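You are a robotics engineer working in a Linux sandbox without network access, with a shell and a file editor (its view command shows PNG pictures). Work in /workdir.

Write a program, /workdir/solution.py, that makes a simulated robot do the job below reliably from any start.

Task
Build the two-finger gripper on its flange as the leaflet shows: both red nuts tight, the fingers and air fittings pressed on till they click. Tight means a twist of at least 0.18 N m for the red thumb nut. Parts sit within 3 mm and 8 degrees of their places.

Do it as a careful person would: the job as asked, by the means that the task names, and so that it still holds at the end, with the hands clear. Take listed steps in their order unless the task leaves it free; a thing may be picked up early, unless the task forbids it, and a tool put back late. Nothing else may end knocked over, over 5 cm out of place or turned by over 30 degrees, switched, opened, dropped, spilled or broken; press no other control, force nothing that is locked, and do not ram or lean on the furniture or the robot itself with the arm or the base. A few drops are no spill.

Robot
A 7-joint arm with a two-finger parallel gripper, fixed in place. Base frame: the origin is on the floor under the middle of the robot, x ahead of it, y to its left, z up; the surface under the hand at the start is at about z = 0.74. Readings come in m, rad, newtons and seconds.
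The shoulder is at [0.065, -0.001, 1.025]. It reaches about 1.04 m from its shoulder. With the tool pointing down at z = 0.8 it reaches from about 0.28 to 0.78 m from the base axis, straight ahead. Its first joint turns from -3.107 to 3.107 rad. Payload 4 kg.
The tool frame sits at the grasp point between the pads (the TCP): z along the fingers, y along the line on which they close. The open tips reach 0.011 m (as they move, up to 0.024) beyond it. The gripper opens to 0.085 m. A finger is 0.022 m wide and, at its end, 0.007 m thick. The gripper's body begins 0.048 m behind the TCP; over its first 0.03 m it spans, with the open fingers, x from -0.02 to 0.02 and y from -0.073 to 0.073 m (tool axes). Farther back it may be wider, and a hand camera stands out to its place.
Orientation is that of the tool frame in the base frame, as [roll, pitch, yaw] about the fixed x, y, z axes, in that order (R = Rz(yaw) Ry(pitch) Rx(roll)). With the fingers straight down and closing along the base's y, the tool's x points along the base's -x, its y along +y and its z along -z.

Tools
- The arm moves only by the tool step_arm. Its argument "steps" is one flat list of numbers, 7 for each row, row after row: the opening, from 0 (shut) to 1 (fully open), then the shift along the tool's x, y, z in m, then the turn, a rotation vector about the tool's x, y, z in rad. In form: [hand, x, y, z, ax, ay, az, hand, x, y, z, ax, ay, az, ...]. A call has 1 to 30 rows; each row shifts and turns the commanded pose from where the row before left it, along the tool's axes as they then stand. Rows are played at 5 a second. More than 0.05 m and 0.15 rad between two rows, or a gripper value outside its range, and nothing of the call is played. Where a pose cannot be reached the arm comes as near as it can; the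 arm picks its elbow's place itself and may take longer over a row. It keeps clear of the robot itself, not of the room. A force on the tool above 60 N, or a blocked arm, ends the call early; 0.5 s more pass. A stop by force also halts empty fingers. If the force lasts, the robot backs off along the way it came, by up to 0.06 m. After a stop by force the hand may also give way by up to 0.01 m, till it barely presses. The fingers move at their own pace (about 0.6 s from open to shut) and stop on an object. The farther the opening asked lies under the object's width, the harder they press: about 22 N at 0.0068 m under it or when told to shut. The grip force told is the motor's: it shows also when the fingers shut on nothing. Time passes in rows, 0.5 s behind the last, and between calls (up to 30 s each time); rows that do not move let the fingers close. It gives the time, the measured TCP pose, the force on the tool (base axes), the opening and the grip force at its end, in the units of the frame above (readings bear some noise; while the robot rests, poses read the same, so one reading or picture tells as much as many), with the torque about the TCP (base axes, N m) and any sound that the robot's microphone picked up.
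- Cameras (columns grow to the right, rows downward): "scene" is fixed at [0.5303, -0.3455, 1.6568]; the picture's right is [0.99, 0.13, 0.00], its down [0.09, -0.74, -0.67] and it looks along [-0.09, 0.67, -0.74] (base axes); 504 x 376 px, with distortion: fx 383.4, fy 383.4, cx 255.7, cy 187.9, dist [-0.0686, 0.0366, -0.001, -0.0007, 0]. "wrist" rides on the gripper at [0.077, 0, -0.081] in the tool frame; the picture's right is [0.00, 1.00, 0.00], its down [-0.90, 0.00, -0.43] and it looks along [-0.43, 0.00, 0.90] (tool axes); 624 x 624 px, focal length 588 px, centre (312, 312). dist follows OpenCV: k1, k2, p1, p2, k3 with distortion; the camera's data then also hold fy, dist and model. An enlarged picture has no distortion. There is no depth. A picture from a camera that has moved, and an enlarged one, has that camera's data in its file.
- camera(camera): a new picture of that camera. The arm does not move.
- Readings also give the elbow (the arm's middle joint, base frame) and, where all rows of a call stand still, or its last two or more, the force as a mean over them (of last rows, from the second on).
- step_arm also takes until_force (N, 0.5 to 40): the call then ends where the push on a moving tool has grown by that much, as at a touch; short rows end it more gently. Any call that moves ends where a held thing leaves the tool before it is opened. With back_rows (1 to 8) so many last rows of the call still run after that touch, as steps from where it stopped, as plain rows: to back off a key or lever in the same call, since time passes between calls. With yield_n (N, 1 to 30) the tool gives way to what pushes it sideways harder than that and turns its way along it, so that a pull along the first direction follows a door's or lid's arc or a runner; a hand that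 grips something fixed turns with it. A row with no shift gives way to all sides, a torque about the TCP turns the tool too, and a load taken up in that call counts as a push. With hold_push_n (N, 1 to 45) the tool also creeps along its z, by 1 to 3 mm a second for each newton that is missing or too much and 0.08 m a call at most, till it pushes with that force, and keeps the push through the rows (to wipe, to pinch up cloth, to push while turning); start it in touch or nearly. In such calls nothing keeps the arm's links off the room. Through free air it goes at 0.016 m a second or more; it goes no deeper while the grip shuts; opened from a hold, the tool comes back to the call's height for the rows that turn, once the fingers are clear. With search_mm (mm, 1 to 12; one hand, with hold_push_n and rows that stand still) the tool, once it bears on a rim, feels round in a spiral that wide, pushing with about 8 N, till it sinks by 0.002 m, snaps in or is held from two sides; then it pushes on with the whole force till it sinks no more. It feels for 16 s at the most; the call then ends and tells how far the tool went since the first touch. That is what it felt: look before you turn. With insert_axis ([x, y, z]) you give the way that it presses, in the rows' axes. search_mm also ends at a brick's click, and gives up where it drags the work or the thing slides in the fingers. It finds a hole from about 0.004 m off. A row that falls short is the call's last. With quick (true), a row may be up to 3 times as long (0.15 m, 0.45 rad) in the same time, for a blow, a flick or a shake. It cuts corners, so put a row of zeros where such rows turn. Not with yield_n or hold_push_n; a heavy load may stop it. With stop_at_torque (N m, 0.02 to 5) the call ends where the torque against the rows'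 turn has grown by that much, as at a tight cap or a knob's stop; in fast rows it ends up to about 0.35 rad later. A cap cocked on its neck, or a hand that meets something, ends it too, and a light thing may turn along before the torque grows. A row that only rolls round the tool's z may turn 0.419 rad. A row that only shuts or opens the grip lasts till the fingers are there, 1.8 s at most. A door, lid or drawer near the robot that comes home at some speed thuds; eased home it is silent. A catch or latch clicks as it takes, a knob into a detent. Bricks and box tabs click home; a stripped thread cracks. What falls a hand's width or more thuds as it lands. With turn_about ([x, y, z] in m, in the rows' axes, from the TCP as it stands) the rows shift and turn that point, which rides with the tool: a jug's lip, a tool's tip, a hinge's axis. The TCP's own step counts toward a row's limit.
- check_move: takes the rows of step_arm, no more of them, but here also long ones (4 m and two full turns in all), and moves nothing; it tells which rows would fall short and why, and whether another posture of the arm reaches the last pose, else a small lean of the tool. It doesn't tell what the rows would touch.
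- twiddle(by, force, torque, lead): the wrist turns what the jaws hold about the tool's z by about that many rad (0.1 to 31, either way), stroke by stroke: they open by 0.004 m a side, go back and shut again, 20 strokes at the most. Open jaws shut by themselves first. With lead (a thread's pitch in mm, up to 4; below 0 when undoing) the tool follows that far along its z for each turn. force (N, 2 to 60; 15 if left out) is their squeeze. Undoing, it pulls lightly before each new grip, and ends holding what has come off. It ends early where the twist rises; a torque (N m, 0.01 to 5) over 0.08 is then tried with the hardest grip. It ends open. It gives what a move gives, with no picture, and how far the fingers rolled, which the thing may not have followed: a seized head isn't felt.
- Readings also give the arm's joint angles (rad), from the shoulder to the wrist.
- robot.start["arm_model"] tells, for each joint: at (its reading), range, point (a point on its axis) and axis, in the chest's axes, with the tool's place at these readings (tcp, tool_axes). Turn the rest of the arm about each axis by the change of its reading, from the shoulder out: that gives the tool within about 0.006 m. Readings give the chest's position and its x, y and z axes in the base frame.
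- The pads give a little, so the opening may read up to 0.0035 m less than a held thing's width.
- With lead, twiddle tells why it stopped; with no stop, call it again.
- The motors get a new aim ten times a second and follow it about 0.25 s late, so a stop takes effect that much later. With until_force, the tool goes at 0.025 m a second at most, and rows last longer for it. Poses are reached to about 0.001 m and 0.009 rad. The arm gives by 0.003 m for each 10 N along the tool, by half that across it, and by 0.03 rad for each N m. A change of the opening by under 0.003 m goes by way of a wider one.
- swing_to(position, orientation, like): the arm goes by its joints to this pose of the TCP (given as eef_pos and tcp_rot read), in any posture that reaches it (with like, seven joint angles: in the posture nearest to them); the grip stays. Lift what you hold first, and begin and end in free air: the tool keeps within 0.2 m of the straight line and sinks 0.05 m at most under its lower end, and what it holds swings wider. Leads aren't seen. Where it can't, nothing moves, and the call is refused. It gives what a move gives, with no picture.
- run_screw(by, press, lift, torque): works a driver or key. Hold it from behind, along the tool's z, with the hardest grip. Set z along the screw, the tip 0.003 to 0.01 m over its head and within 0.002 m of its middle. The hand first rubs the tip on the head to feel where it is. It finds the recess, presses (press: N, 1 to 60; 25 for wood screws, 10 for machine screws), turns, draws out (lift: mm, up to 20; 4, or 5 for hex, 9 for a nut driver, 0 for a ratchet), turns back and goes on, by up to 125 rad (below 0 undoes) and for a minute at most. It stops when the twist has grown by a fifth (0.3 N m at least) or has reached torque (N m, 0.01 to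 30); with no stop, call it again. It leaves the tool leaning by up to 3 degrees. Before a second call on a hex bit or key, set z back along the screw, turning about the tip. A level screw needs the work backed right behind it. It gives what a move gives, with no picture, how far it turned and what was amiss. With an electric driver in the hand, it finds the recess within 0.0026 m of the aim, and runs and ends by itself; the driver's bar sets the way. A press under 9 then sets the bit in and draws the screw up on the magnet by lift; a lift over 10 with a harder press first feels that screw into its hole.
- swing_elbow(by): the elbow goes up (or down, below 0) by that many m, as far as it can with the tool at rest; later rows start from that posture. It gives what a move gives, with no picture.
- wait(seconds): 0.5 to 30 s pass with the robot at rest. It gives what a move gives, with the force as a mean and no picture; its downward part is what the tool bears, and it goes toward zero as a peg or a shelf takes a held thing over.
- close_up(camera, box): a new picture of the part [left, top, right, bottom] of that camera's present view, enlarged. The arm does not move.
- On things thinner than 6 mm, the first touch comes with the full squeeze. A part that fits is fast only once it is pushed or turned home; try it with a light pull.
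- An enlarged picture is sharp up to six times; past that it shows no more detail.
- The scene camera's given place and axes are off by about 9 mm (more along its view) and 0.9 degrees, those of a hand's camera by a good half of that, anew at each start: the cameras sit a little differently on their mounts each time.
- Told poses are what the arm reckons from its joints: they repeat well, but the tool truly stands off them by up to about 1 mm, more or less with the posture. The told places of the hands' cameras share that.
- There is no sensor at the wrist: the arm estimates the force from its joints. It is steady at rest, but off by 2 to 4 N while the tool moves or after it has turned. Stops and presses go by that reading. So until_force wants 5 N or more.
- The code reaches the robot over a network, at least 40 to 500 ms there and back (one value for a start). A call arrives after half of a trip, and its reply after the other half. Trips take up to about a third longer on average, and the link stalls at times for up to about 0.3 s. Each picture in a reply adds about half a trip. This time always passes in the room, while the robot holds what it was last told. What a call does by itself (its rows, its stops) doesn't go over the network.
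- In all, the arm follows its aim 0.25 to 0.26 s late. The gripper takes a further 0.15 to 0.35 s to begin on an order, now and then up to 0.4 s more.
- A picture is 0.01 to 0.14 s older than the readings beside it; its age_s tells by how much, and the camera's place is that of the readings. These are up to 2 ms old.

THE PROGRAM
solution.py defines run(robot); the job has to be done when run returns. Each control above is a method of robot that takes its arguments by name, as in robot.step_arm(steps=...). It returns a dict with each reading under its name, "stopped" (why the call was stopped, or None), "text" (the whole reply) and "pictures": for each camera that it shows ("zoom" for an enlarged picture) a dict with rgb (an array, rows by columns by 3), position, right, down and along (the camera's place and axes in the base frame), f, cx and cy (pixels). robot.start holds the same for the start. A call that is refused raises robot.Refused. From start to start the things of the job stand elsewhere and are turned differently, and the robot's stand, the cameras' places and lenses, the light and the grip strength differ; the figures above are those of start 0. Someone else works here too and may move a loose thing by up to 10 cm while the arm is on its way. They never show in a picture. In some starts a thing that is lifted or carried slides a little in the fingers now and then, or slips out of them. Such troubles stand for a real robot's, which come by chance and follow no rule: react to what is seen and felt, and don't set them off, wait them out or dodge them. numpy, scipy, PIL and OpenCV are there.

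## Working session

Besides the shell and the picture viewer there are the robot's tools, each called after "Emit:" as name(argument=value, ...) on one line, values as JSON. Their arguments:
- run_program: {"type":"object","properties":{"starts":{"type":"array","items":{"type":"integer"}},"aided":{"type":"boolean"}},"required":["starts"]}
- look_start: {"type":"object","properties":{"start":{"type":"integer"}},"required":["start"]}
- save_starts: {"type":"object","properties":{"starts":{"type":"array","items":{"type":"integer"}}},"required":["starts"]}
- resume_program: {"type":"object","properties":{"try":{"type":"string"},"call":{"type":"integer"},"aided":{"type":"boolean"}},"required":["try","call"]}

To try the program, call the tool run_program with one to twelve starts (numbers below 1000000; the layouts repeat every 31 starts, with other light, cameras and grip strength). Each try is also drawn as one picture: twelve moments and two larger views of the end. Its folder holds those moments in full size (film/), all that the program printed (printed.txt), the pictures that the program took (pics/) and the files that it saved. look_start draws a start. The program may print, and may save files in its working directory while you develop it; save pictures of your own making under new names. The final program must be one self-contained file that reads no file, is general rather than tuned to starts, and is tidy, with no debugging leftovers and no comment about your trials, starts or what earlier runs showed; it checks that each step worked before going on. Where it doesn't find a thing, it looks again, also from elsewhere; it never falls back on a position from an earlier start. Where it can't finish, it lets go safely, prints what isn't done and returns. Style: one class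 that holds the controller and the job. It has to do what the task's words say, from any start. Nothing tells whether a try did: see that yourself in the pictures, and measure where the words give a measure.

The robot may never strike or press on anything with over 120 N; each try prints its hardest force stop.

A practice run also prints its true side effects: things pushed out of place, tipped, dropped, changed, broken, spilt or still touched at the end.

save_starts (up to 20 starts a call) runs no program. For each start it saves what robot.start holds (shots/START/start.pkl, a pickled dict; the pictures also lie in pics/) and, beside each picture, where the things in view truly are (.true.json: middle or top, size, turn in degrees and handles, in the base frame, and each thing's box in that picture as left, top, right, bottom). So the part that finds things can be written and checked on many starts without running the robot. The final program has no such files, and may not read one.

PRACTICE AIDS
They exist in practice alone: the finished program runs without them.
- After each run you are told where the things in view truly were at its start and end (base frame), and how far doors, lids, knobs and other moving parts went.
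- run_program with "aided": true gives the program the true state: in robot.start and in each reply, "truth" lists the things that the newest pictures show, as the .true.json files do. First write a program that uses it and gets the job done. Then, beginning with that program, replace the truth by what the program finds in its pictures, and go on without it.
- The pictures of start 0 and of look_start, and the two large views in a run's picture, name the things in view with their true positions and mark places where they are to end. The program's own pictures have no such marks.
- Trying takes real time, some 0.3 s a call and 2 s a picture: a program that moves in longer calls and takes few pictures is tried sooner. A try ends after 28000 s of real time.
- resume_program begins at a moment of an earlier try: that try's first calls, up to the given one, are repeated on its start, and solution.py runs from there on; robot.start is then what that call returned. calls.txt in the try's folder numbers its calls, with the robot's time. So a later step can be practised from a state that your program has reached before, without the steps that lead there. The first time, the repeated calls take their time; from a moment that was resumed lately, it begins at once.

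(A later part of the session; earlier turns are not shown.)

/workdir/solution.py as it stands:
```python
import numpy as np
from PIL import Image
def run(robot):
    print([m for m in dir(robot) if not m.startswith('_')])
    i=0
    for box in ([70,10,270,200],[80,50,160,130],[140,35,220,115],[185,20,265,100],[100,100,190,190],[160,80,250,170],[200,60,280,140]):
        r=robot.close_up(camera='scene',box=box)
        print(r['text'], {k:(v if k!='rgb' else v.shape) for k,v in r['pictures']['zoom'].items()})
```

View /tmp/m.png

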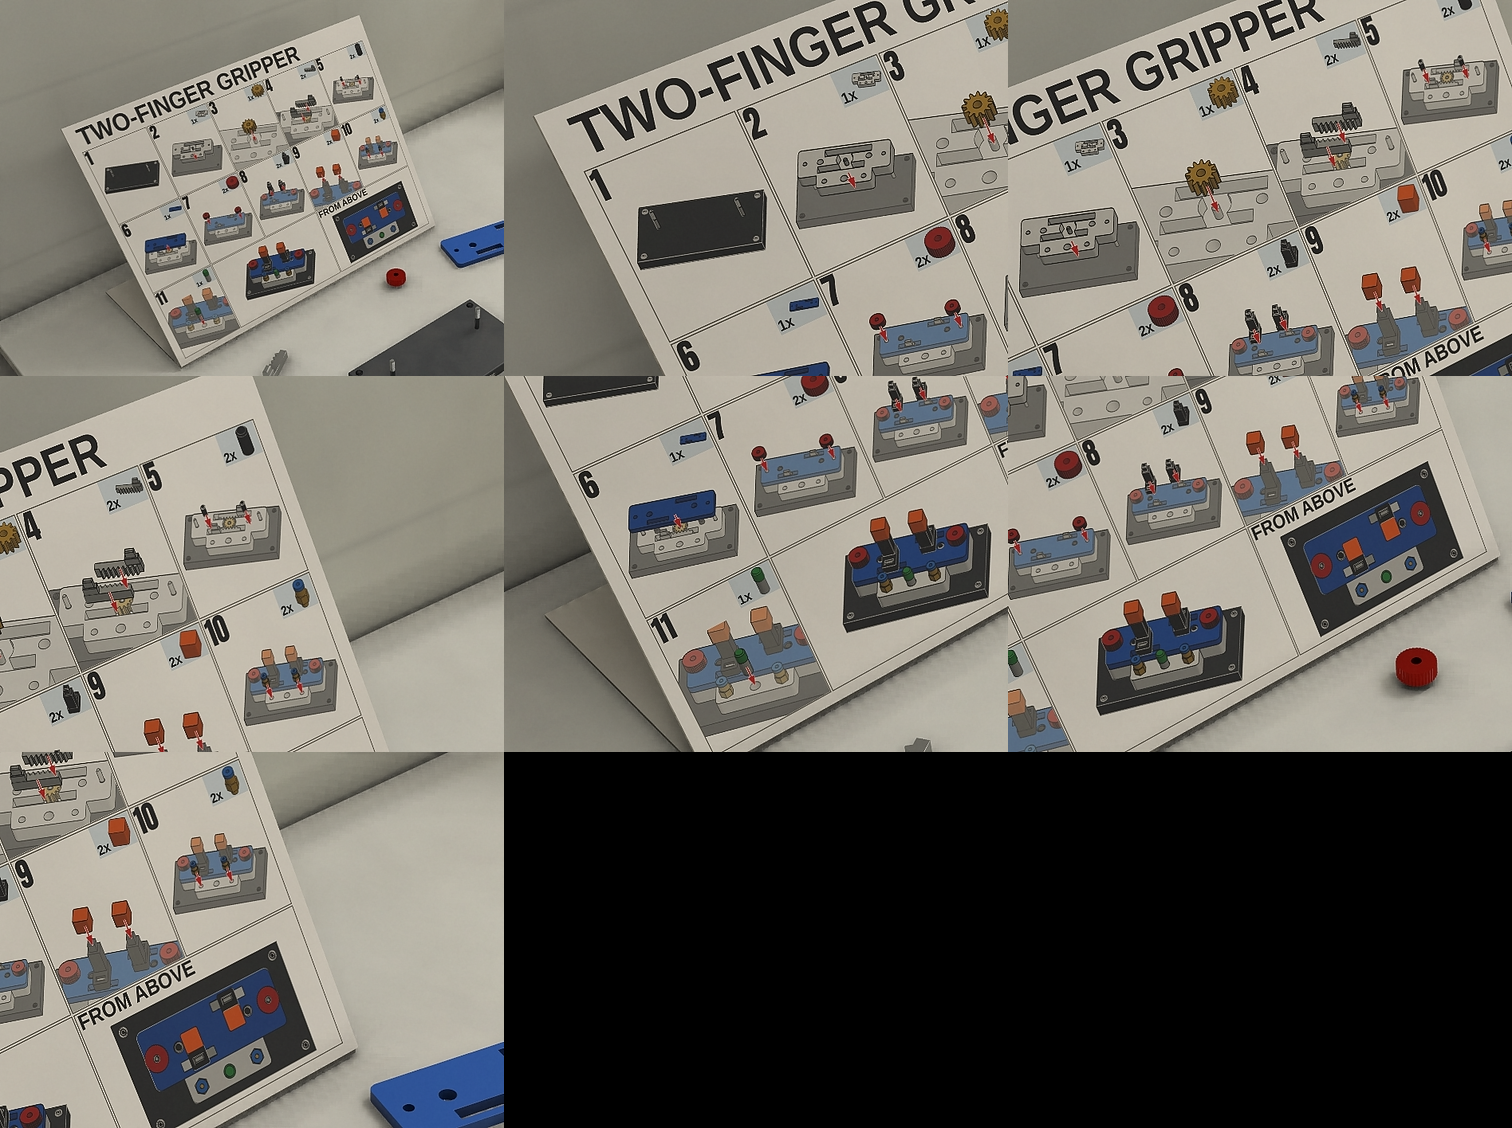

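```bash
mkdir -p /workdir/dev; cd /workdir; cat > dev/lib0.py <<'EOF'
import numpy as np, time
from scipy.spatial.transform import Rotation as Rot
def down(yaw):
    return Rot.from_euler('z',yaw).as_matrix()@np.diag([-1.,1,-1])
class B:
    def __init__(s,robot):
        s.r=robot; s.last=robot.start; s.g=1.0
    def pose(s):
        return np.array(s.last['eef_pos']),Rot.from_euler('xyz',s.last['tcp_rot']).as_matrix()
    def go(s,p,R=None,g=None,step=0.04,**kw):
        p0,R0=s.pose()
        if R is None:R=R0
        if g is not None: s.g=g
        p=np.array(p,float)
        rv=Rot.from_matrix(R0.T@R).as_rotvec()
        n=int(max(1,np.ceil(np.linalg.norm(p-p0)/step),np.ceil(np.linalg.norm(rv)/0.14)))
        rows=[]
        for i in range(n):
            Ri=R0@Rot.from_rotvec(rv*i/n).as_matrix()
            rows.append([s.g,*(Ri.T@(p-p0)/n),*(rv/n)])
        for i in range(0,n,30):
            s.last=s.r.step_arm(steps=[float(x) for r in rows[i:i+30] for x in r],**kw)
        return s.last
    def cam_at(s,target,along,dist,right):
        along=np.array(along,float);along/=np.linalg.norm(along)
        right=np.array(right,float);right-=along*(right@along);right/=np.linalg.norm(right)
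        dn=np.cross(along,right)
        Rc=np.c_[right,dn,along]
        Rtc=np.c_[[0,1,0],[-0.9028,0,-0.43],[-0.43,0,0.9028]]
        R=Rot.from_matrix(Rc@Rtc.T).as_matrix()
        p=np.array(target)-along*dist-R@np.array([0.077,0,-0.081])
        return p,R
EOF
python3 -c "
import pickle,numpy as np
d=pickle.load(open('shots/1/start.pkl','rb'))['pictures']['scene']
import json
z=json.load(open('runs/002_start1/pics/001_zoom.json'))
def ray(u,v): return np.array(z['along'])+np.array(z['right'])*(u-z['cx'])/z['f']+np.array(z['down'])*(v-z['cy'])/z['f']
P=np.array(z['position'])
def hit(u,v,h=0.74):
    r=ray(u,v);return P+r*(h-P[2])/r[2]
a,b=hit(181,366),hit(435,226);print(a,b,np.linalg.norm(a-b))
e=(b-a)/np.linalg.norm(b-a)
r=ray(62,128);t=(a-P)@e/(r@e);print(P+r*t, P+r*t-a)
r=ray(360,15);t=(b-P)@e/(r@e);print(P+r*t, P+r*t-b)
"

```

```text
[0.34958287 0.66673961 0.74      ] [0.64956962 0.37319579 0.74      ] 0.41971421595960323
[0.45637946 0.77588025 0.99733104] [0.10679659 0.10914064 0.25733104]
[0.7542432  0.48016683 1.00103025] [0.10467358 0.10697104 0.26103025]
```

```bash
cd /workdir; cat dev/lib0.py > solution.py; cat >> solution.py <<'EOF'
def run(robot):
    b=B(robot)
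    a=np.array([0.3496,0.6667,0.74]);c=np.array([0.6496,0.3732,0.74]);up=np.array([0.1057,0.108,0.259])
    e=(c-a);n=np.cross(up,e);n/=np.linalg.norm(n)
    if n[2]>0:n=-n
    p,R=b.cam_at(a+e*0.5+up*0.3,n,0.42,e)
    t=time.time()
    r=robot.swing_to(position=list(p),orientation=list(Rot.from_matrix(R).as_euler('xyz')))
    print(r['text'],list(r['pictures']),time.time()-t)
    b.last=r
    t=time.time()
    r=b.go(p,R)
    print(r['text'],list(r['pictures']),time.time()-t, list(r))
    r=robot.camera(camera='wrist');pic=r['pictures']['wrist'];print(r['text'],list(r))
    def proj(X):
        d=X-pic['position'];return np.array([d@pic['right'],d@pic['down']])/(d@pic['along'])*pic['f']+312
    for row in range(3):
        for col in range(5):
            X=a+e*(0.024+0.19*(col+.5))+up*(0.88-0.28*(row+.5))
            u,v=proj(X)
            u=np.clip(u,66,558);v=np.clip(v,66,558)
            robot.close_up(camera='wrist',box=[int(u-64),int(v-64),int(u+64),int(v+64)])
EOF
```

```text
(no output)
```

Emit:
run_program(starts=[1])

```text
start 1: the program crashed; ended at 0 s after 1 calls; force stops 0; side effects: none; picture: runs/003_start1/film.png
truly, at the start (base frame, m): gripper housing middle [0.165, 0.577, 0.749], turned -64.0 degrees; brass pinion middle [0.648, 0.087, 0.746], turned -7.0 degrees; gripper cover middle [0.612, 0.291, 0.744], turned -59.0 degrees; toothed rack middle [0.321, 0.231, 0.755], turned -58.0 degrees; dowel pin middle [0.253, 0.473, 0.75], turned -91.0 degrees; finger tip middle [0.593, 0.099, 0.749], turned 35.0 degrees; toothed rack middle [0.336, 0.56, 0.755], turned 169.0 degrees; dowel pin middle [0.03, 0.435, 0.75], turned -21.0 degrees; finger tip middle [0.451, 0.064, 0.749], turned 164.0 degrees; jaw sensor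 middle [0.296, 0.495, 0.757], turned 140.0 degrees; snap-on finger middle [0.366, 0.129, 0.764], turned 144.0 degrees; red thumb nut middle [0.439, 0.182, 0.747], turned 74.0 degrees; air fitting middle [0.227, 0.308, 0.754], turned -102.0 degrees; snap-on finger middle [0.496, 0.13, 0.764], turned 69.0 degrees; red thumb nut middle [0.512, 0.427, 0.747], turned -96.0 degrees; air fitting middle [0.095, 0.404, 0.754], turned 153.0 degrees
truly, at the end (base frame, m): gripper housing middle [0.165, 0.577, 0.749], turned -64.0 degrees; brass pinion middle [0.648, 0.087, 0.746], turned -7.0 degrees; gripper cover middle [0.612, 0.291, 0.744], turned -59.0 degrees; toothed rack middle [0.321, 0.231, 0.755], turned -58.0 degrees; dowel pin middle [0.253, 0.473, 0.75], turned -91.0 degrees; finger tip middle [0.593, 0.099, 0.749], turned 35.0 degrees; toothed rack middle [0.336, 0.56, 0.755], turned 169.0 degrees; dowel pin middle [0.03, 0.435, 0.75], turned -21.0 degrees; finger tip middle [0.451, 0.064, 0.749], turned 164.0 degrees; jaw sensor middle [0.296, 0.495, 0.757], turned 140.0 degrees; snap-on finger middle [0.366, 0.129, 0.764], turned 144.0 degrees; red thumb nut middle [0.439, 0.182, 0.747], turned 74.0 degrees; air fitting middle [0.227, 0.308, 0.754], turned -102.0 degrees; snap-on finger middle [0.496, 0.13, 0.764], turned 69.0 degrees; red thumb nut middle [0.512, 0.427, 0.747], turned -96.0 degrees; air fitting middle [0.095, 0.404, 0.754], turned 153.0 degrees
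Traceback (most recent call last):
  File "solution.py", line 40, in run
    r=robot.swing_to(position=list(p),orientation=list(Rot.from_matrix(R).as_euler('xyz')))
Refused: it found no way there; nothing moved
```

```bash
cd /workdir; sed -i 's/p,R=b.cam_at(a+e\*0.5+up\*0.3,n,0.42,e)/p,R=b.cam_at(a+e*0.5+up*0.55,n+np.array([0,0,-0.15]),0.42,-e)/' solution.py; sed -i 's/^    r=robot.swing_to.*/    r=b.go([0.35,0.3,1.1])/' solution.py
```

```text
(no output)
```

Emit:
run_program(starts=[1])

```text
start 1: the program ran to its end; ended at 15 s after 18 calls; force stops 0; side effects: none; picture: runs/004_start1/film.png
truly, at the start (base frame, m): gripper housing middle [0.165, 0.577, 0.749], turned -64.0 degrees; brass pinion middle [0.648, 0.087, 0.746], turned -7.0 degrees; gripper cover middle [0.612, 0.291, 0.744], turned -59.0 degrees; toothed rack middle [0.321, 0.231, 0.755], turned -58.0 degrees; dowel pin middle [0.253, 0.473, 0.75], turned -91.0 degrees; finger tip middle [0.593, 0.099, 0.749], turned 35.0 degrees; toothed rack middle [0.336, 0.56, 0.755], turned 169.0 degrees; dowel pin middle [0.03, 0.435, 0.75], turned -21.0 degrees; finger tip middle [0.451, 0.064, 0.749], turned 164.0 degrees; jaw sensor middle [0.296, 0.495, 0.757], turned 140.0 degrees; snap-on finger middle [0.366, 0.129, 0.764], turned 144.0 degrees; red thumb nut middle [0.439, 0.182, 0.747], turned 74.0 degrees; air fitting middle [0.227, 0.308, 0.754], turned -102.0 degrees; snap-on finger middle [0.496, 0.13, 0.764], turned 69.0 degrees; red thumb nut middle [0.512, 0.427, 0.747], turned -96.0 degrees; air fitting middle [0.095, 0.404, 0.754], turned 153.0 degrees
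truly, at the end (base frame, m): gripper housing middle [0.165, 0.577, 0.749], turned -64.0 degrees; brass pinion middle [0.648, 0.087, 0.746], turned -7.0 degrees; gripper cover middle [0.612, 0.291, 0.744], turned -59.0 degrees; toothed rack middle [0.321, 0.231, 0.755], turned -58.0 degrees; dowel pin middle [0.253, 0.473, 0.75], turned -91.0 degrees; finger tip middle [0.593, 0.099, 0.749], turned 35.0 degrees; toothed rack middle [0.336, 0.56, 0.755], turned 169.0 degrees; dowel pin middle [0.03, 0.435, 0.75], turned -21.0 degrees; finger tip middle [0.451, 0.064, 0.749], turned 164.0 degrees; jaw sensor middle [0.296, 0.495, 0.757], turned 140.0 degrees; snap-on finger middle [0.366, 0.129, 0.764], turned 144.0 degrees; red thumb nut middle [0.439, 0.182, 0.747], turned 74.0 degrees; air fitting middle [0.227, 0.308, 0.754], turned -102.0 degrees; snap-on finger middle [0.496, 0.13, 0.764], turned 69.0 degrees; red thumb nut middle [0.512, 0.427, 0.747], turned -96.0 degrees; air fitting middle [0.095, 0.404, 0.754], turned 153.0 degrees
t: 1.9
eef_pos: [0.3495, 0.2995, 1.0997]
tcp_rot: [-3.14, 0.0, -3.142]
ft_force: [0.6, 0.6, -0.1]
ft_torque: [-0.04, -0.06, 0.03]
finger_gap: 0.0851
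finger_force: 0.1
joint angles: [0.187, 0.372, -0.918, 1.375, 0.293, 1.536, 2.063]
elbow: [0.2069, 0.02, 1.419]
joints allow a turn about the tool's z of: [5.411, -1.571]
chest position: [0.0, -0.0001, 1.0249]
chest axes: [[1.0, 0.0001, 0.0], [-0.0001, 1.0, 0.0], [0.0, 0.0, 1.0]] [] 0.8734195232391357
t: 4.2
eef_pos: [0.3973, 0.4158, 1.1002]
tcp_rot: [3.139, 0.478, -2.344]
ft_force: [-2.8, -2.8, 2.3]
ft_torque: [0.53, -0.56, -0.09]
finger_gap: 0.0851
finger_force: 0.0
joint angles: [0.154, 0.379, -1.089, 1.539, 0.579, 1.005, 2.592]
elbow: [0.2099, 0.014, 1.4181]
joints allow a turn about the tool's z of: [6.109, -0.873]
chest position: [0.0, -0.0001, 1.0249]
chest axes: [[1.0, 0.0, 0.0], [0.0, 1.0, 0.0], [0.0, 0.0, 1.0]] [] 1.0296809673309326 ['stopped', 'text', 't', 'eef_pos', 'tcp_rot', 'ft_force', 'ft_torque', 'finger_gap', 'finger_force', 'joint angles', 'elbow', "joints allow a turn about the tool's z of", 'chest position', 'chest axes', 'pictures']
taken ['stopped', 'text', 'taken', 'pictures']
```

```bash
cd /workdir; cat > dev/mont.py <<'EOF'
import sys,glob
from PIL import Image
def mont(fs,cols=3,out='/tmp/m.png',rot=0,size=None):
    ims=[Image.open(f).convert('RGB').rotate(rot) for f in fs]
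    if size: ims=[i.resize((size,size*i.height//i.width),Image.LANCZOS) for i in ims]
    w,h=ims[0].size
    W=Image.new('RGB',(w*cols,h*((len(ims)+cols-1)//cols)))
    for i,im in enumerate(ims): W.paste(im,((i%cols)*w,(i//cols)*h))
    W.save(out)
EOF
python3 -c "
import sys;sys.path.insert(0,'dev')
from mont import *
fs=sorted(glob.glob('runs/004_start1/pics/*.png'))[2:]
print(fs)
mont(fs[:6],3,'/tmp/m.png',180);mont(fs[6:],4,'/tmp/m2.png',180,size=480)"
```

```text
['runs/004_start1/pics/003_wrist.png', 'runs/004_start1/pics/004_zoom.png', 'runs/004_start1/pics/006_zoom.png', 'runs/004_start1/pics/007_zoom.png', 'runs/004_start1/pics/008_zoom.png', 'runs/004_start1/pics/009_zoom.png', 'runs/004_start1/pics/010_zoom.png', 'runs/004_start1/pics/011_zoom.png', 'runs/004_start1/pics/012_zoom.png', 'runs/004_start1/pics/013_zoom.png', 'runs/004_start1/pics/015_zoom.png', 'runs/004_start1/pics/016_zoom.png', 'runs/004_start1/pics/017_zoom.png', 'runs/004_start1/pics/018_zoom.png', 'runs/004_start1/pics/019_zoom.png', 'runs/004_start1/pics/020_zoom.png']
```

View /tmp/m.png

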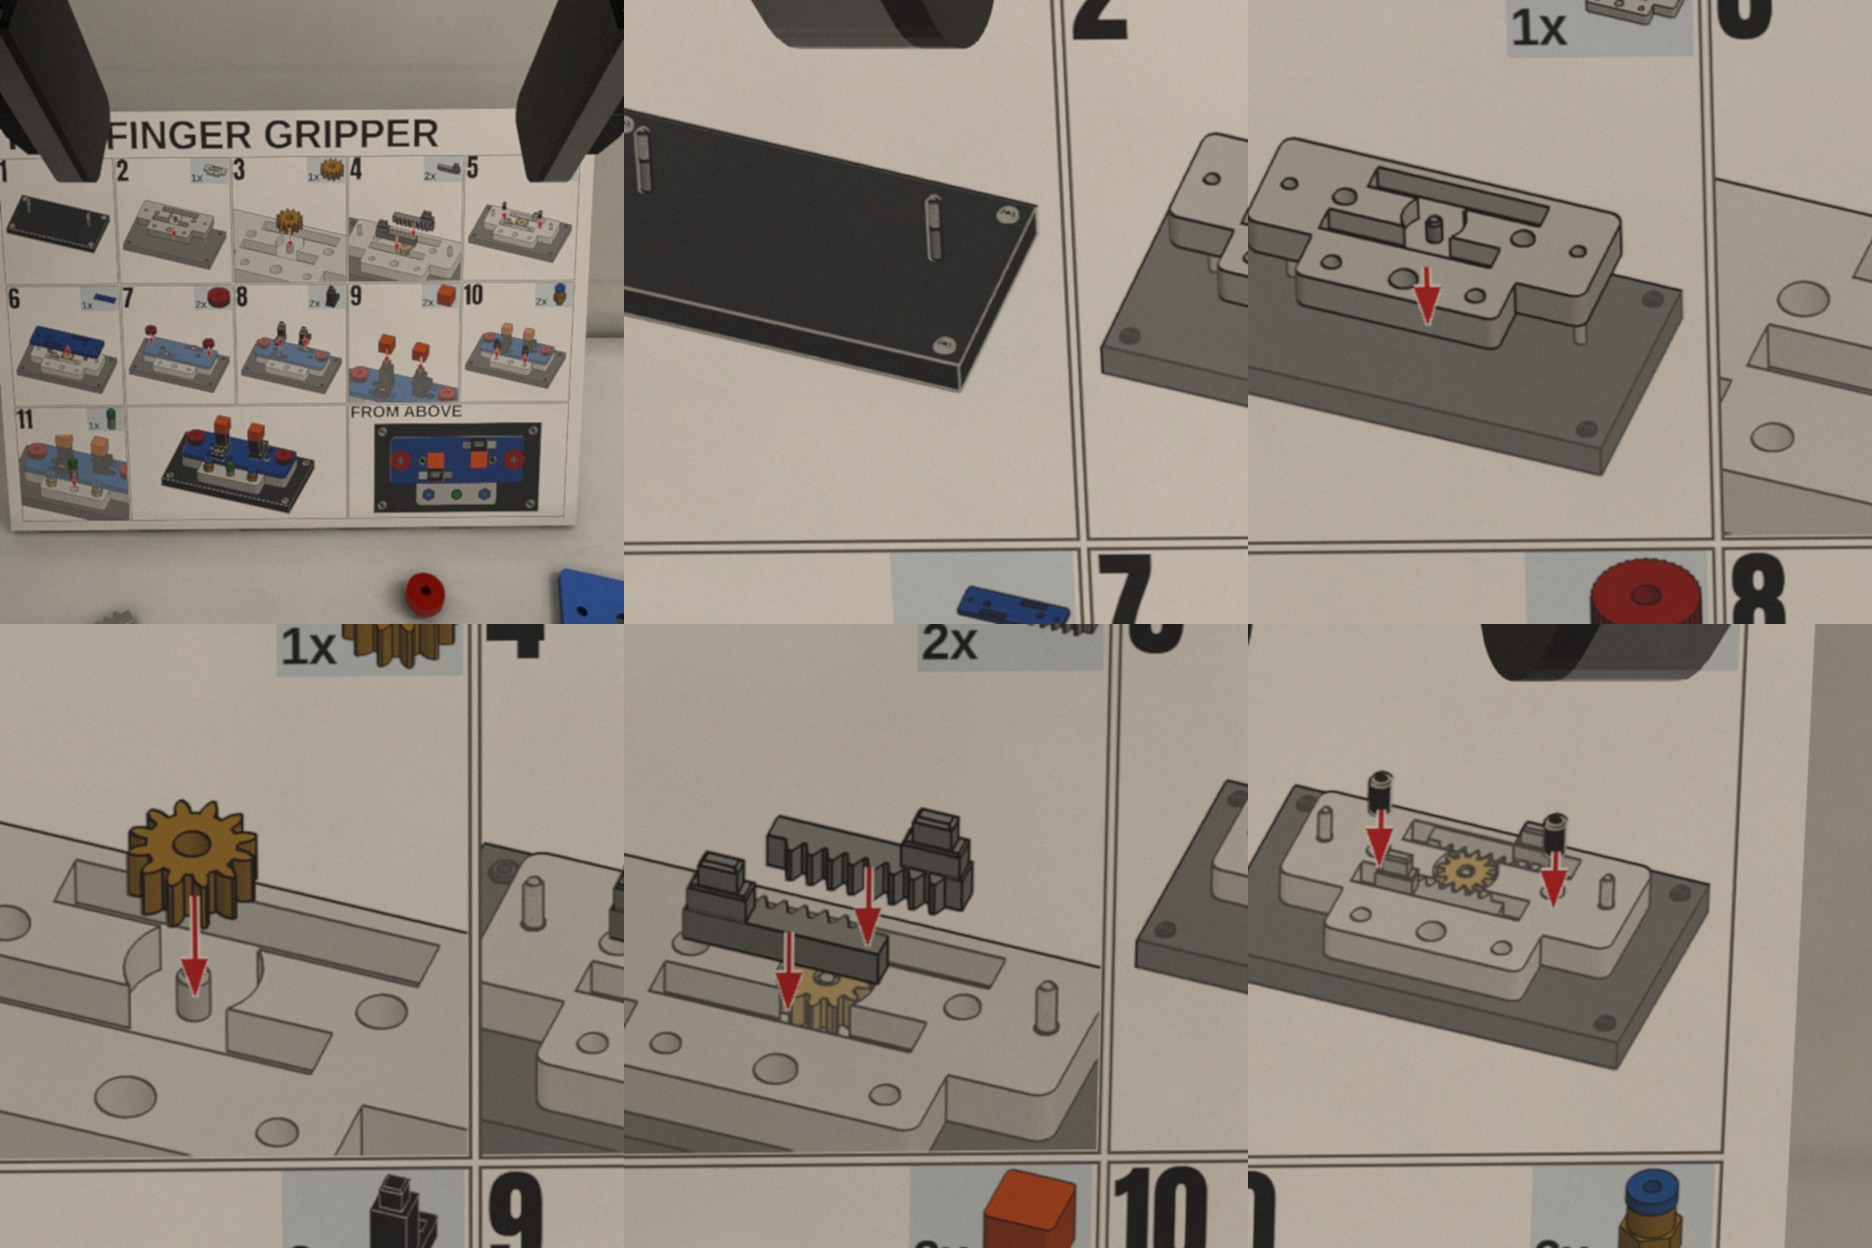

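View /tmp/m2.png

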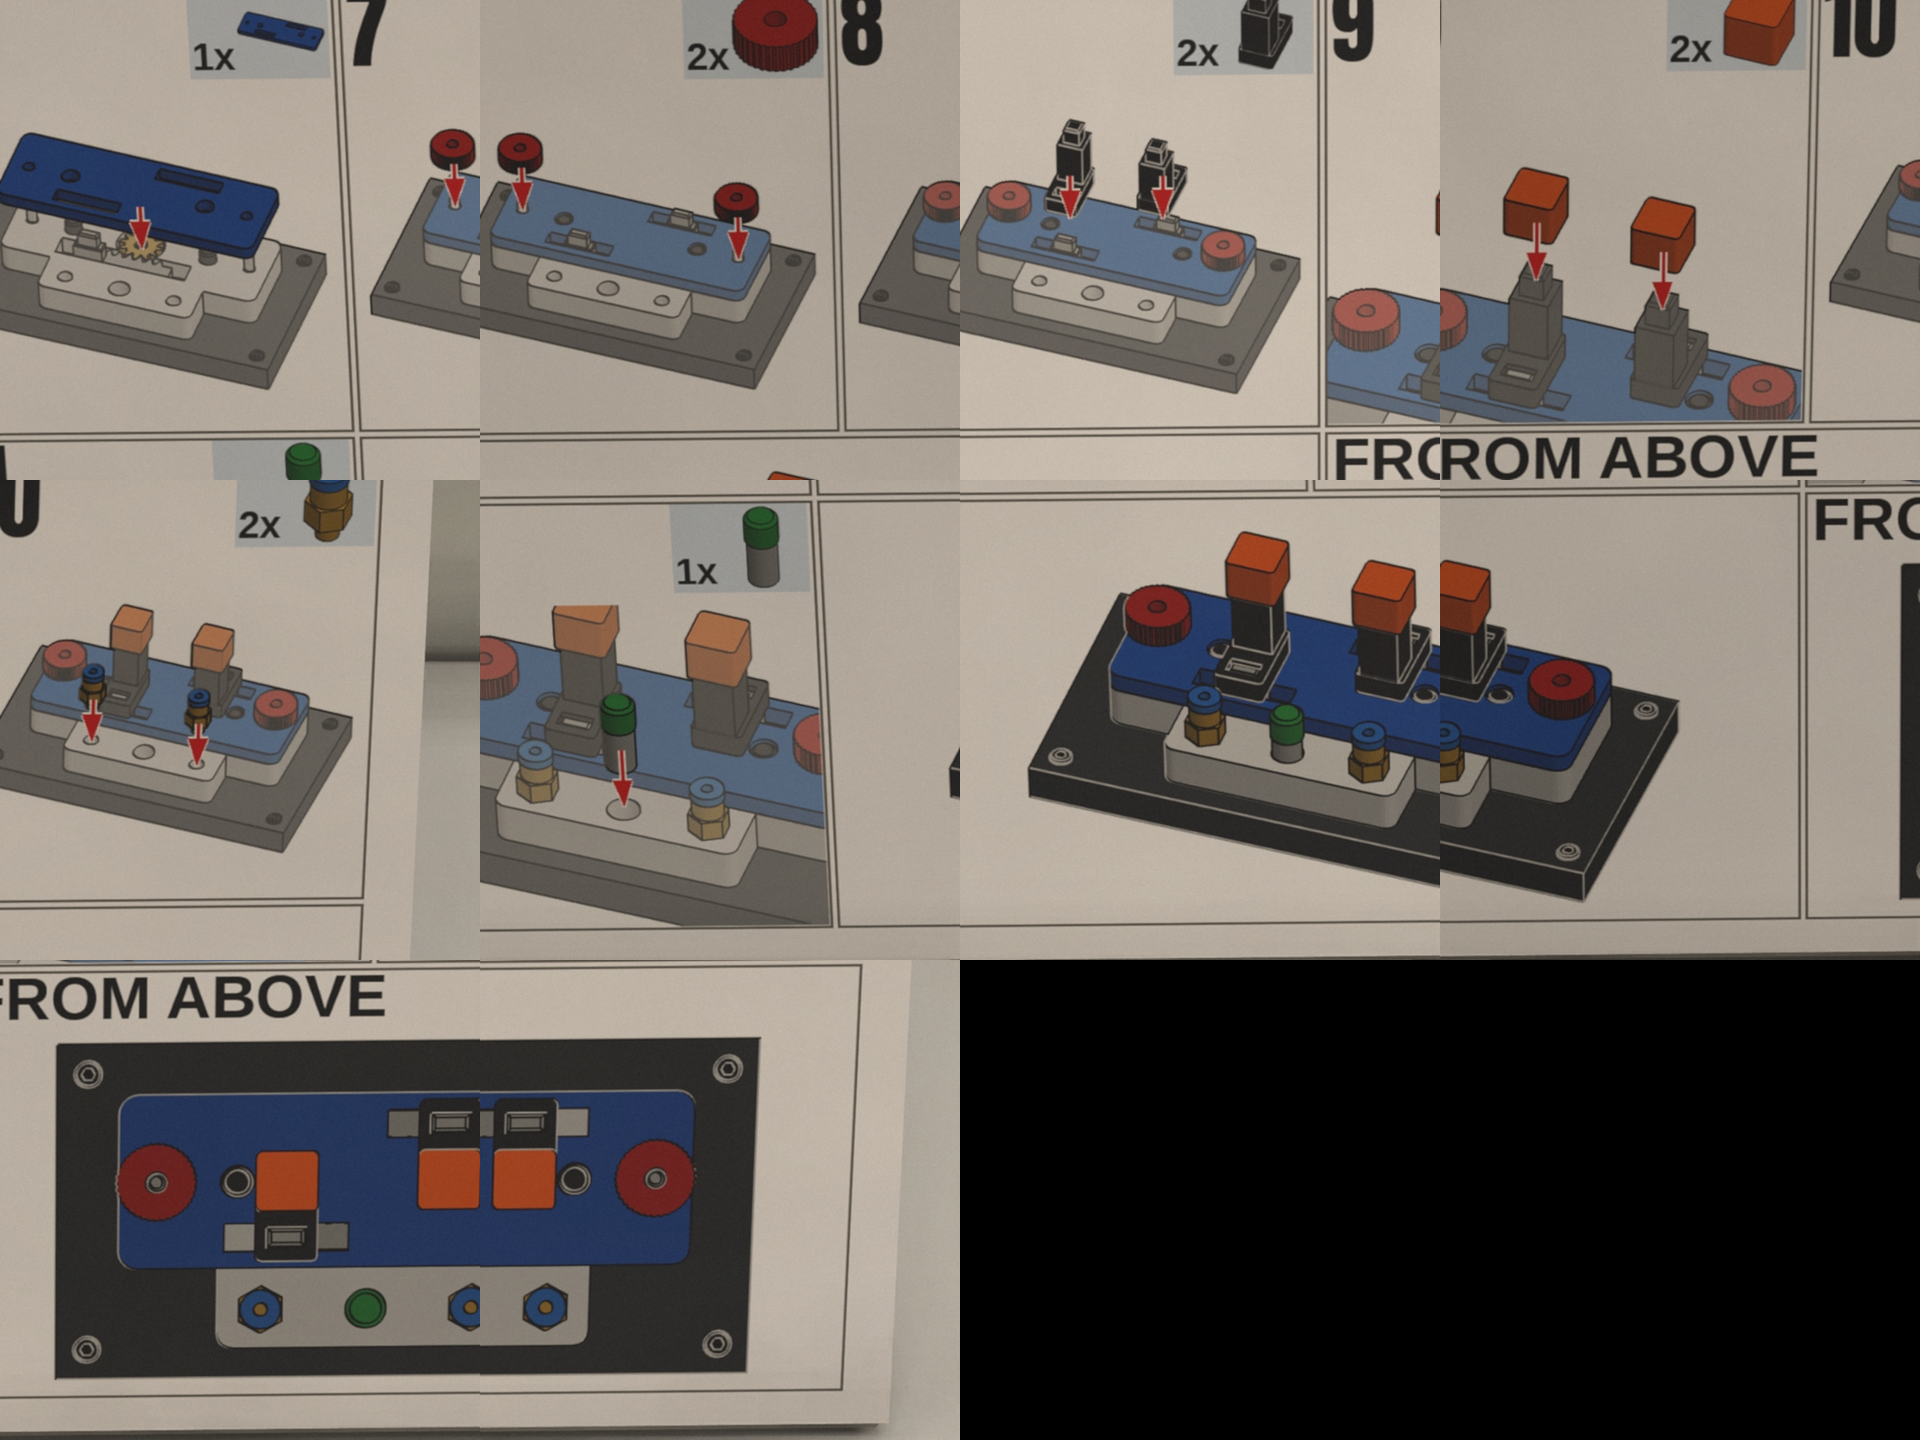

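```bash
cd /workdir; cat dev/lib0.py > solution.py; cat >> solution.py <<'EOF'
import pickle,json
def run(robot):
    b=B(robot)
    T=robot.start['truth']
    print(json.dumps(T)[:1500])
    things=T['things'] if isinstance(T,dict) else T
    log=[]
    seen=set()
    def shot(name,X,half):
        r=robot.camera(camera='wrist');pic=r['pictures']['wrist']
        d=X-pic['position'];u,v=np.array([d@pic['right'],d@pic['down']])/(d@pic['along'])*pic['f']+312
        h=min(310,max(52,half/(d@pic['along'])*588))
        u=np.clip(u,h,624-h);v=np.clip(v,h,624-h)
        z=robot.close_up(camera='wrist',box=[int(u-h),int(v-h),int(u+h),int(v+h)])
        log.append((name,b.last,pic,z['pictures']['zoom'],r.get('truth')))
    things=things+[dict(name='flange',centre=[0.44,0.36,0.75],size=[0.2,0.2,0.02],yaw=-45)]
    for t in things:
        if t['name'] in seen: continue
        seen.add(t['name'])
        X=np.array(t['centre'])
        az=np.arctan2(X[1],X[0])
        half=max(t['size'])*0.6+0.012
        for k,(tilt,daz) in enumerate([(0,0),(45,-0.7),(45,0.7)]):
            a=az+daz;tl=np.radians(tilt)
            al=np.array([np.cos(a)*np.sin(tl),np.sin(a)*np.sin(tl),-np.cos(tl)])
            dist=0.2 if half<0.07 else 0.25
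            p,R=b.cam_at(X,al,dist,[-np.sin(a),np.cos(a),0])
            p0,R0=b.pose()
            if k==0: b.go([p0[0],p0[1],0.92])
            b.go(p,R)
            print(t['name'],k,np.round(p,3),b.last['eef_pos'],b.last['stopped'])
            shot(t['name'],X,half)
    pickle.dump(log,open('log.pkl','wb'))
EOF
```

```text
(no output)
```

Emit:
run_program(starts=[1], aided=true)

```text
start 1: the program ran to its end; ended at 165 s after 110 calls; force stops 0; side effects: none; picture: runs/005_start1/film.png
truly, at the start (base frame, m): gripper housing middle [0.165, 0.577, 0.749], turned -64.0 degrees; brass pinion middle [0.648, 0.087, 0.746], turned -7.0 degrees; gripper cover middle [0.612, 0.291, 0.744], turned -59.0 degrees; toothed rack middle [0.321, 0.231, 0.755], turned -58.0 degrees; dowel pin middle [0.253, 0.473, 0.75], turned -91.0 degrees; finger tip middle [0.593, 0.099, 0.749], turned 35.0 degrees; toothed rack middle [0.336, 0.56, 0.755], turned 169.0 degrees; dowel pin middle [0.03, 0.435, 0.75], turned -21.0 degrees; finger tip middle [0.451, 0.064, 0.749], turned 164.0 degrees; jaw sensor middle [0.296, 0.495, 0.757], turned 140.0 degrees; snap-on finger middle [0.366, 0.129, 0.764], turned 144.0 degrees; red thumb nut middle [0.439, 0.182, 0.747], turned 74.0 degrees; air fitting middle [0.227, 0.308, 0.754], turned -102.0 degrees; snap-on finger middle [0.496, 0.13, 0.764], turned 69.0 degrees; red thumb nut middle [0.512, 0.427, 0.747], turned -96.0 degrees; air fitting middle [0.095, 0.404, 0.754], turned 153.0 degrees
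truly, at the end (base frame, m): gripper housing middle [0.165, 0.577, 0.749], turned -64.0 degrees; brass pinion middle [0.648, 0.087, 0.746], turned -7.0 degrees; gripper cover middle [0.612, 0.291, 0.744], turned -59.0 degrees; toothed rack middle [0.321, 0.231, 0.755], turned -58.0 degrees; dowel pin middle [0.253, 0.473, 0.75], turned -91.0 degrees; finger tip middle [0.593, 0.099, 0.749], turned 35.0 degrees; toothed rack middle [0.336, 0.56, 0.755], turned 169.0 degrees; dowel pin middle [0.03, 0.435, 0.75], turned -21.0 degrees; finger tip middle [0.451, 0.064, 0.749], turned 164.0 degrees; jaw sensor middle [0.296, 0.495, 0.757], turned 140.0 degrees; snap-on finger middle [0.366, 0.129, 0.764], turned 144.0 degrees; red thumb nut middle [0.439, 0.182, 0.747], turned 74.0 degrees; air fitting middle [0.227, 0.308, 0.754], turned -102.0 degrees; snap-on finger middle [0.496, 0.13, 0.764], turned 69.0 degrees; red thumb nut middle [0.512, 0.427, 0.747], turned -96.0 degrees; air fitting middle [0.095, 0.404, 0.754], turned 153.0 degrees
: [0.74, 0.759]}, {"name": "finger tip", "centre": [0.451, 0.064, 0.749], "size": [0.02, 0.02, 0.018], "yaw": 164.0, "tilt": 0, "foot_top_z": [0.74, 0.758]}, {"name": "jaw sensor", "centre": [0.296, 0.495, 0.757], "size": [0.013, 0.013, 0.034], "yaw": 140.0, "tilt": 0, "foot_top_z": [0.74, 0.774]}, {"name": "snap-on finger", "centre": [0.366, 0.129, 0.764], "size": [0.02, 0.035, 0.049], "
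gripper housing 0 [0.175 0.61  0.893] [0.1952, 0.5729, 0.895] None
gripper housing 1 [0.101 0.534 0.875] [0.102, 0.533, 0.8755] None
gripper housing 2 [0.197 0.507 0.875] [0.1961, 0.5074, 0.8752] None
brass pinion 0 [0.682 0.092 0.84 ] [0.6493, 0.1179, 0.8455] None
brass pinion 1 [0.613 0.109 0.837] [0.6135, 0.1092, 0.8371] None
brass pinion 2 [0.62  0.056 0.837] [0.6205, 0.0561, 0.8375] None
gripper cover 0 [0.643 0.306 0.888] [0.6363, 0.246, 0.896] None
gripper cover 1 [0.537 0.311 0.87 ] [0.538, 0.3101, 0.8687] None
gripper cover 2 [0.58  0.221 0.87 ] [0.5793, 0.221, 0.8709] None
toothed rack 0 [0.349 0.251 0.849] [0.3484, 0.2502, 0.8488] None
toothed rack 1 [0.279 0.234 0.846] [0.2797, 0.2334, 0.8459] None
toothed rack 2 [0.311 0.19  0.846] [0.3116, 0.1916, 0.8466] None
dowel pin 0 [0.269 0.504 0.844] [0.268, 0.5033, 0.843] None
dowel pin 1 [0.214 0.458 0.841] [0.2147, 0.4576, 0.8409] None
dowel pin 2 [0.262 0.432 0.841] [0.2615, 0.432, 0.8416] None
finger tip 0 [0.627 0.105 0.843] [0.6266, 0.1053, 0.8423] None
finger tip 1 [0.557 0.12  0.84 ] [0.5573, 0.1194, 0.8399] None
finger tip 2 [0.566 0.067 0.84 ] [0.566, 0.0676, 0.8396] None
jaw sensor 0 [0.314 0.525 0.851] [0.3141, 0.5252, 0.852] None
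jaw sensor 1 [0.257 0.481 0.848] [0.2559, 0.4814, 0.8483] None
jaw sensor 2 [0.303 0.454 0.848] [0.303, 0.4541, 0.8477] None
snap-on finger 0 [0.399 0.141 0.858] [0.3992, 0.1402, 0.8585] None
snap-on finger 1 [0.327 0.144 0.855] [0.3264, 0.1441, 0.8548] None
snap-on finger 2 [0.345 0.093 0.855] [0.3452, 0.0928, 0.8548] None
red thumb nut 0 [0.471 0.195 0.841] [0.471, 0.1936, 0.8405] None
red thumb nut 1 [0.399 0.195 0.838] [0.3989, 0.1948, 0.8382] None
red thumb nut 2 [0.42  0.145 0.838] [0.4202, 0.1465, 0.8363] None
air fitting 0 [0.248 0.336 0.848] [0.2489, 0.3364, 0.849] None
air fitting 1 [0.186 0.298 0.845] [0.1852, 0.2988, 0.8442] None
air fitting 2 [0.23  0.266 0.845] [0.2302, 0.2659, 0.845] None
flange 0 [0.467 0.382 0.894] [0.4669, 0.3827, 0.8935] None
flange 1 [0.363 0.361 0.876] [0.3629, 0.3612, 0.8759] None
flange 2 [0.426 0.284 0.876] [0.4263, 0.2839, 0.8766] None
```

Emit:
look_start(start=1)

```text
t: 0.0
eef_pos: [0.4339, 0.1453, 1.0589]
tcp_rot: [3.142, 0.0, -3.142]
ft_force: [0.0, 0.0, 0.0]
ft_torque: [0.0, 0.0, 0.0]
finger_gap: 0.0851
finger_force: 0.1
joint angles: [-0.272, 0.34, -0.888, 1.538, 0.265, 1.391, 2.506]
elbow: [0.189, -0.0439, 1.4232]
chest position: [0.0, -0.0001, 1.0249]
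chest axes: [[1.0, 0.0, 0.0], [0.0, 1.0, 0.0], [0.0, 0.0, 1.0]]
pictures: runs/006_start1/pics/000_scene.png, runs/006_start1/pics/000_wrist.png
```

```bash
cd /workdir; ls runs/005_start1; python3 -c "
import sys;sys.path.insert(0,'dev')
from mont import *
fs=sorted(glob.glob('runs/005_start1/pics/*zoom.png'))
print(len(fs))
mont(fs[:9],3,'/tmp/m.png',0);mont(fs[9:18],3,'/tmp/m2.png',0);mont(fs[18:27],3,'/tmp/m3.png',0);mont(fs[27:],3,'/tmp/m4.png',0)
import pickle
L=pickle.load(open('runs/005_start1/log.pkl','rb'))
print(L[0][4])
"
```

```text
calls.txt
film
film.png
log.pkl
pics
printed.txt
solution.py
33
[{'name': 'gripper housing', 'centre': [0.165, 0.577, 0.749], 'size': [0.16, 0.085, 0.018], 'yaw': -64.0, 'tilt': 0, 'foot_top_z': [0.74, 0.758]}, {'name': 'brass pinion', 'centre': [0.648, 0.087, 0.746], 'size': [0.027, 0.027, 0.011], 'yaw': -7.0, 'tilt': 0, 'foot_top_z': [0.74, 0.751]}, {'name': 'gripper cover', 'centre': [0.612, 0.291, 0.744], 'size': [0.16, 0.058, 0.008], 'yaw': -59.0, 'tilt': 0, 'foot_top_z': [0.74, 0.748]}, {'name': 'toothed rack', 'centre': [0.321, 0.231, 0.755], 'size': [0.06, 0.013, 0.03], 'yaw': -58.0, 'tilt': 0, 'foot_top_z': [0.74, 0.77]}, {'name': 'dowel pin', 'centre': [0.253, 0.473, 0.75], 'size': [0.01, 0.01, 0.02], 'yaw': -91.0, 'tilt': 0, 'foot_top_z': [0.74, 0.759]}, {'name': 'finger tip', 'centre': [0.593, 0.099, 0.749], 'size': [0.02, 0.02, 0.018], 'yaw': 35.0, 'tilt': 0, 'foot_top_z': [0.74, 0.758]}, {'name': 'toothed rack', 'centre': [0.336, 0.56, 0.755], 'size': [0.06, 0.013, 0.03], 'yaw': 169.0, 'tilt': 0, 'foot_top_z': [0.74, 0.77]}, {'name': 'dowel pin', 'centre': [0.03, 0.435, 0.75], 'size': [0.01, 0.01, 0.02], 'yaw': -21.0, 'tilt': 0, 'foot_top_z': [0.74, 0.759]}, {'name': 'finger tip', 'centre': [0.451, 0.064, 0.749],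 'size': [0.02, 0.02, 0.018], 'yaw': 164.0, 'tilt': 0, 'foot_top_z': [0.74, 0.758]}, {'name': 'jaw sensor', 'centre': [0.296, 0.495, 0.757], 'size': [0.013, 0.013, 0.034], 'yaw': 140.0, 'tilt': 0, 'foot_top_z': [0.74, 0.774]}, {'name': 'snap-on finger', 'centre': [0.366, 0.129, 0.764], 'size': [0.02, 0.035, 0.049], 'yaw': 144.0, 'tilt': 0, 'foot_top_z': [0.74, 0.789]}, {'name': 'red thumb nut', 'centre': [0.439, 0.182, 0.747], 'size': [0.026, 0.026, 0.015], 'yaw': 74.0, 'tilt': 0, 'foot_top_z': [0.74, 0.755]}, {'name': 'air fitting', 'centre': [0.227, 0.308, 0.754], 'size': [0.016, 0.014, 0.029], 'yaw': -102.0, 'tilt': 0, 'foot_top_z': [0.74, 0.769]}, {'name': 'snap-on finger', 'centre': [0.496, 0.13, 0.764], 'size': [0.02, 0.035, 0.049], 'yaw': 69.0, 'tilt': 0, 'foot_top_z': [0.74, 0.789]}, {'name': 'red thumb nut', 'centre': [0.512, 0.427, 0.747], 'size': [0.026, 0.026, 0.015], 'yaw': -96.0, 'tilt': 0, 'foot_top_z': [0.74, 0.755]}, {'name': 'air fitting', 'centre': [0.095, 0.404, 0.754], 'size': [0.016, 0.014, 0.029], 'yaw': 153.0, 'tilt': 0, 'foot_top_z': [0.74, 0.769]}]
```

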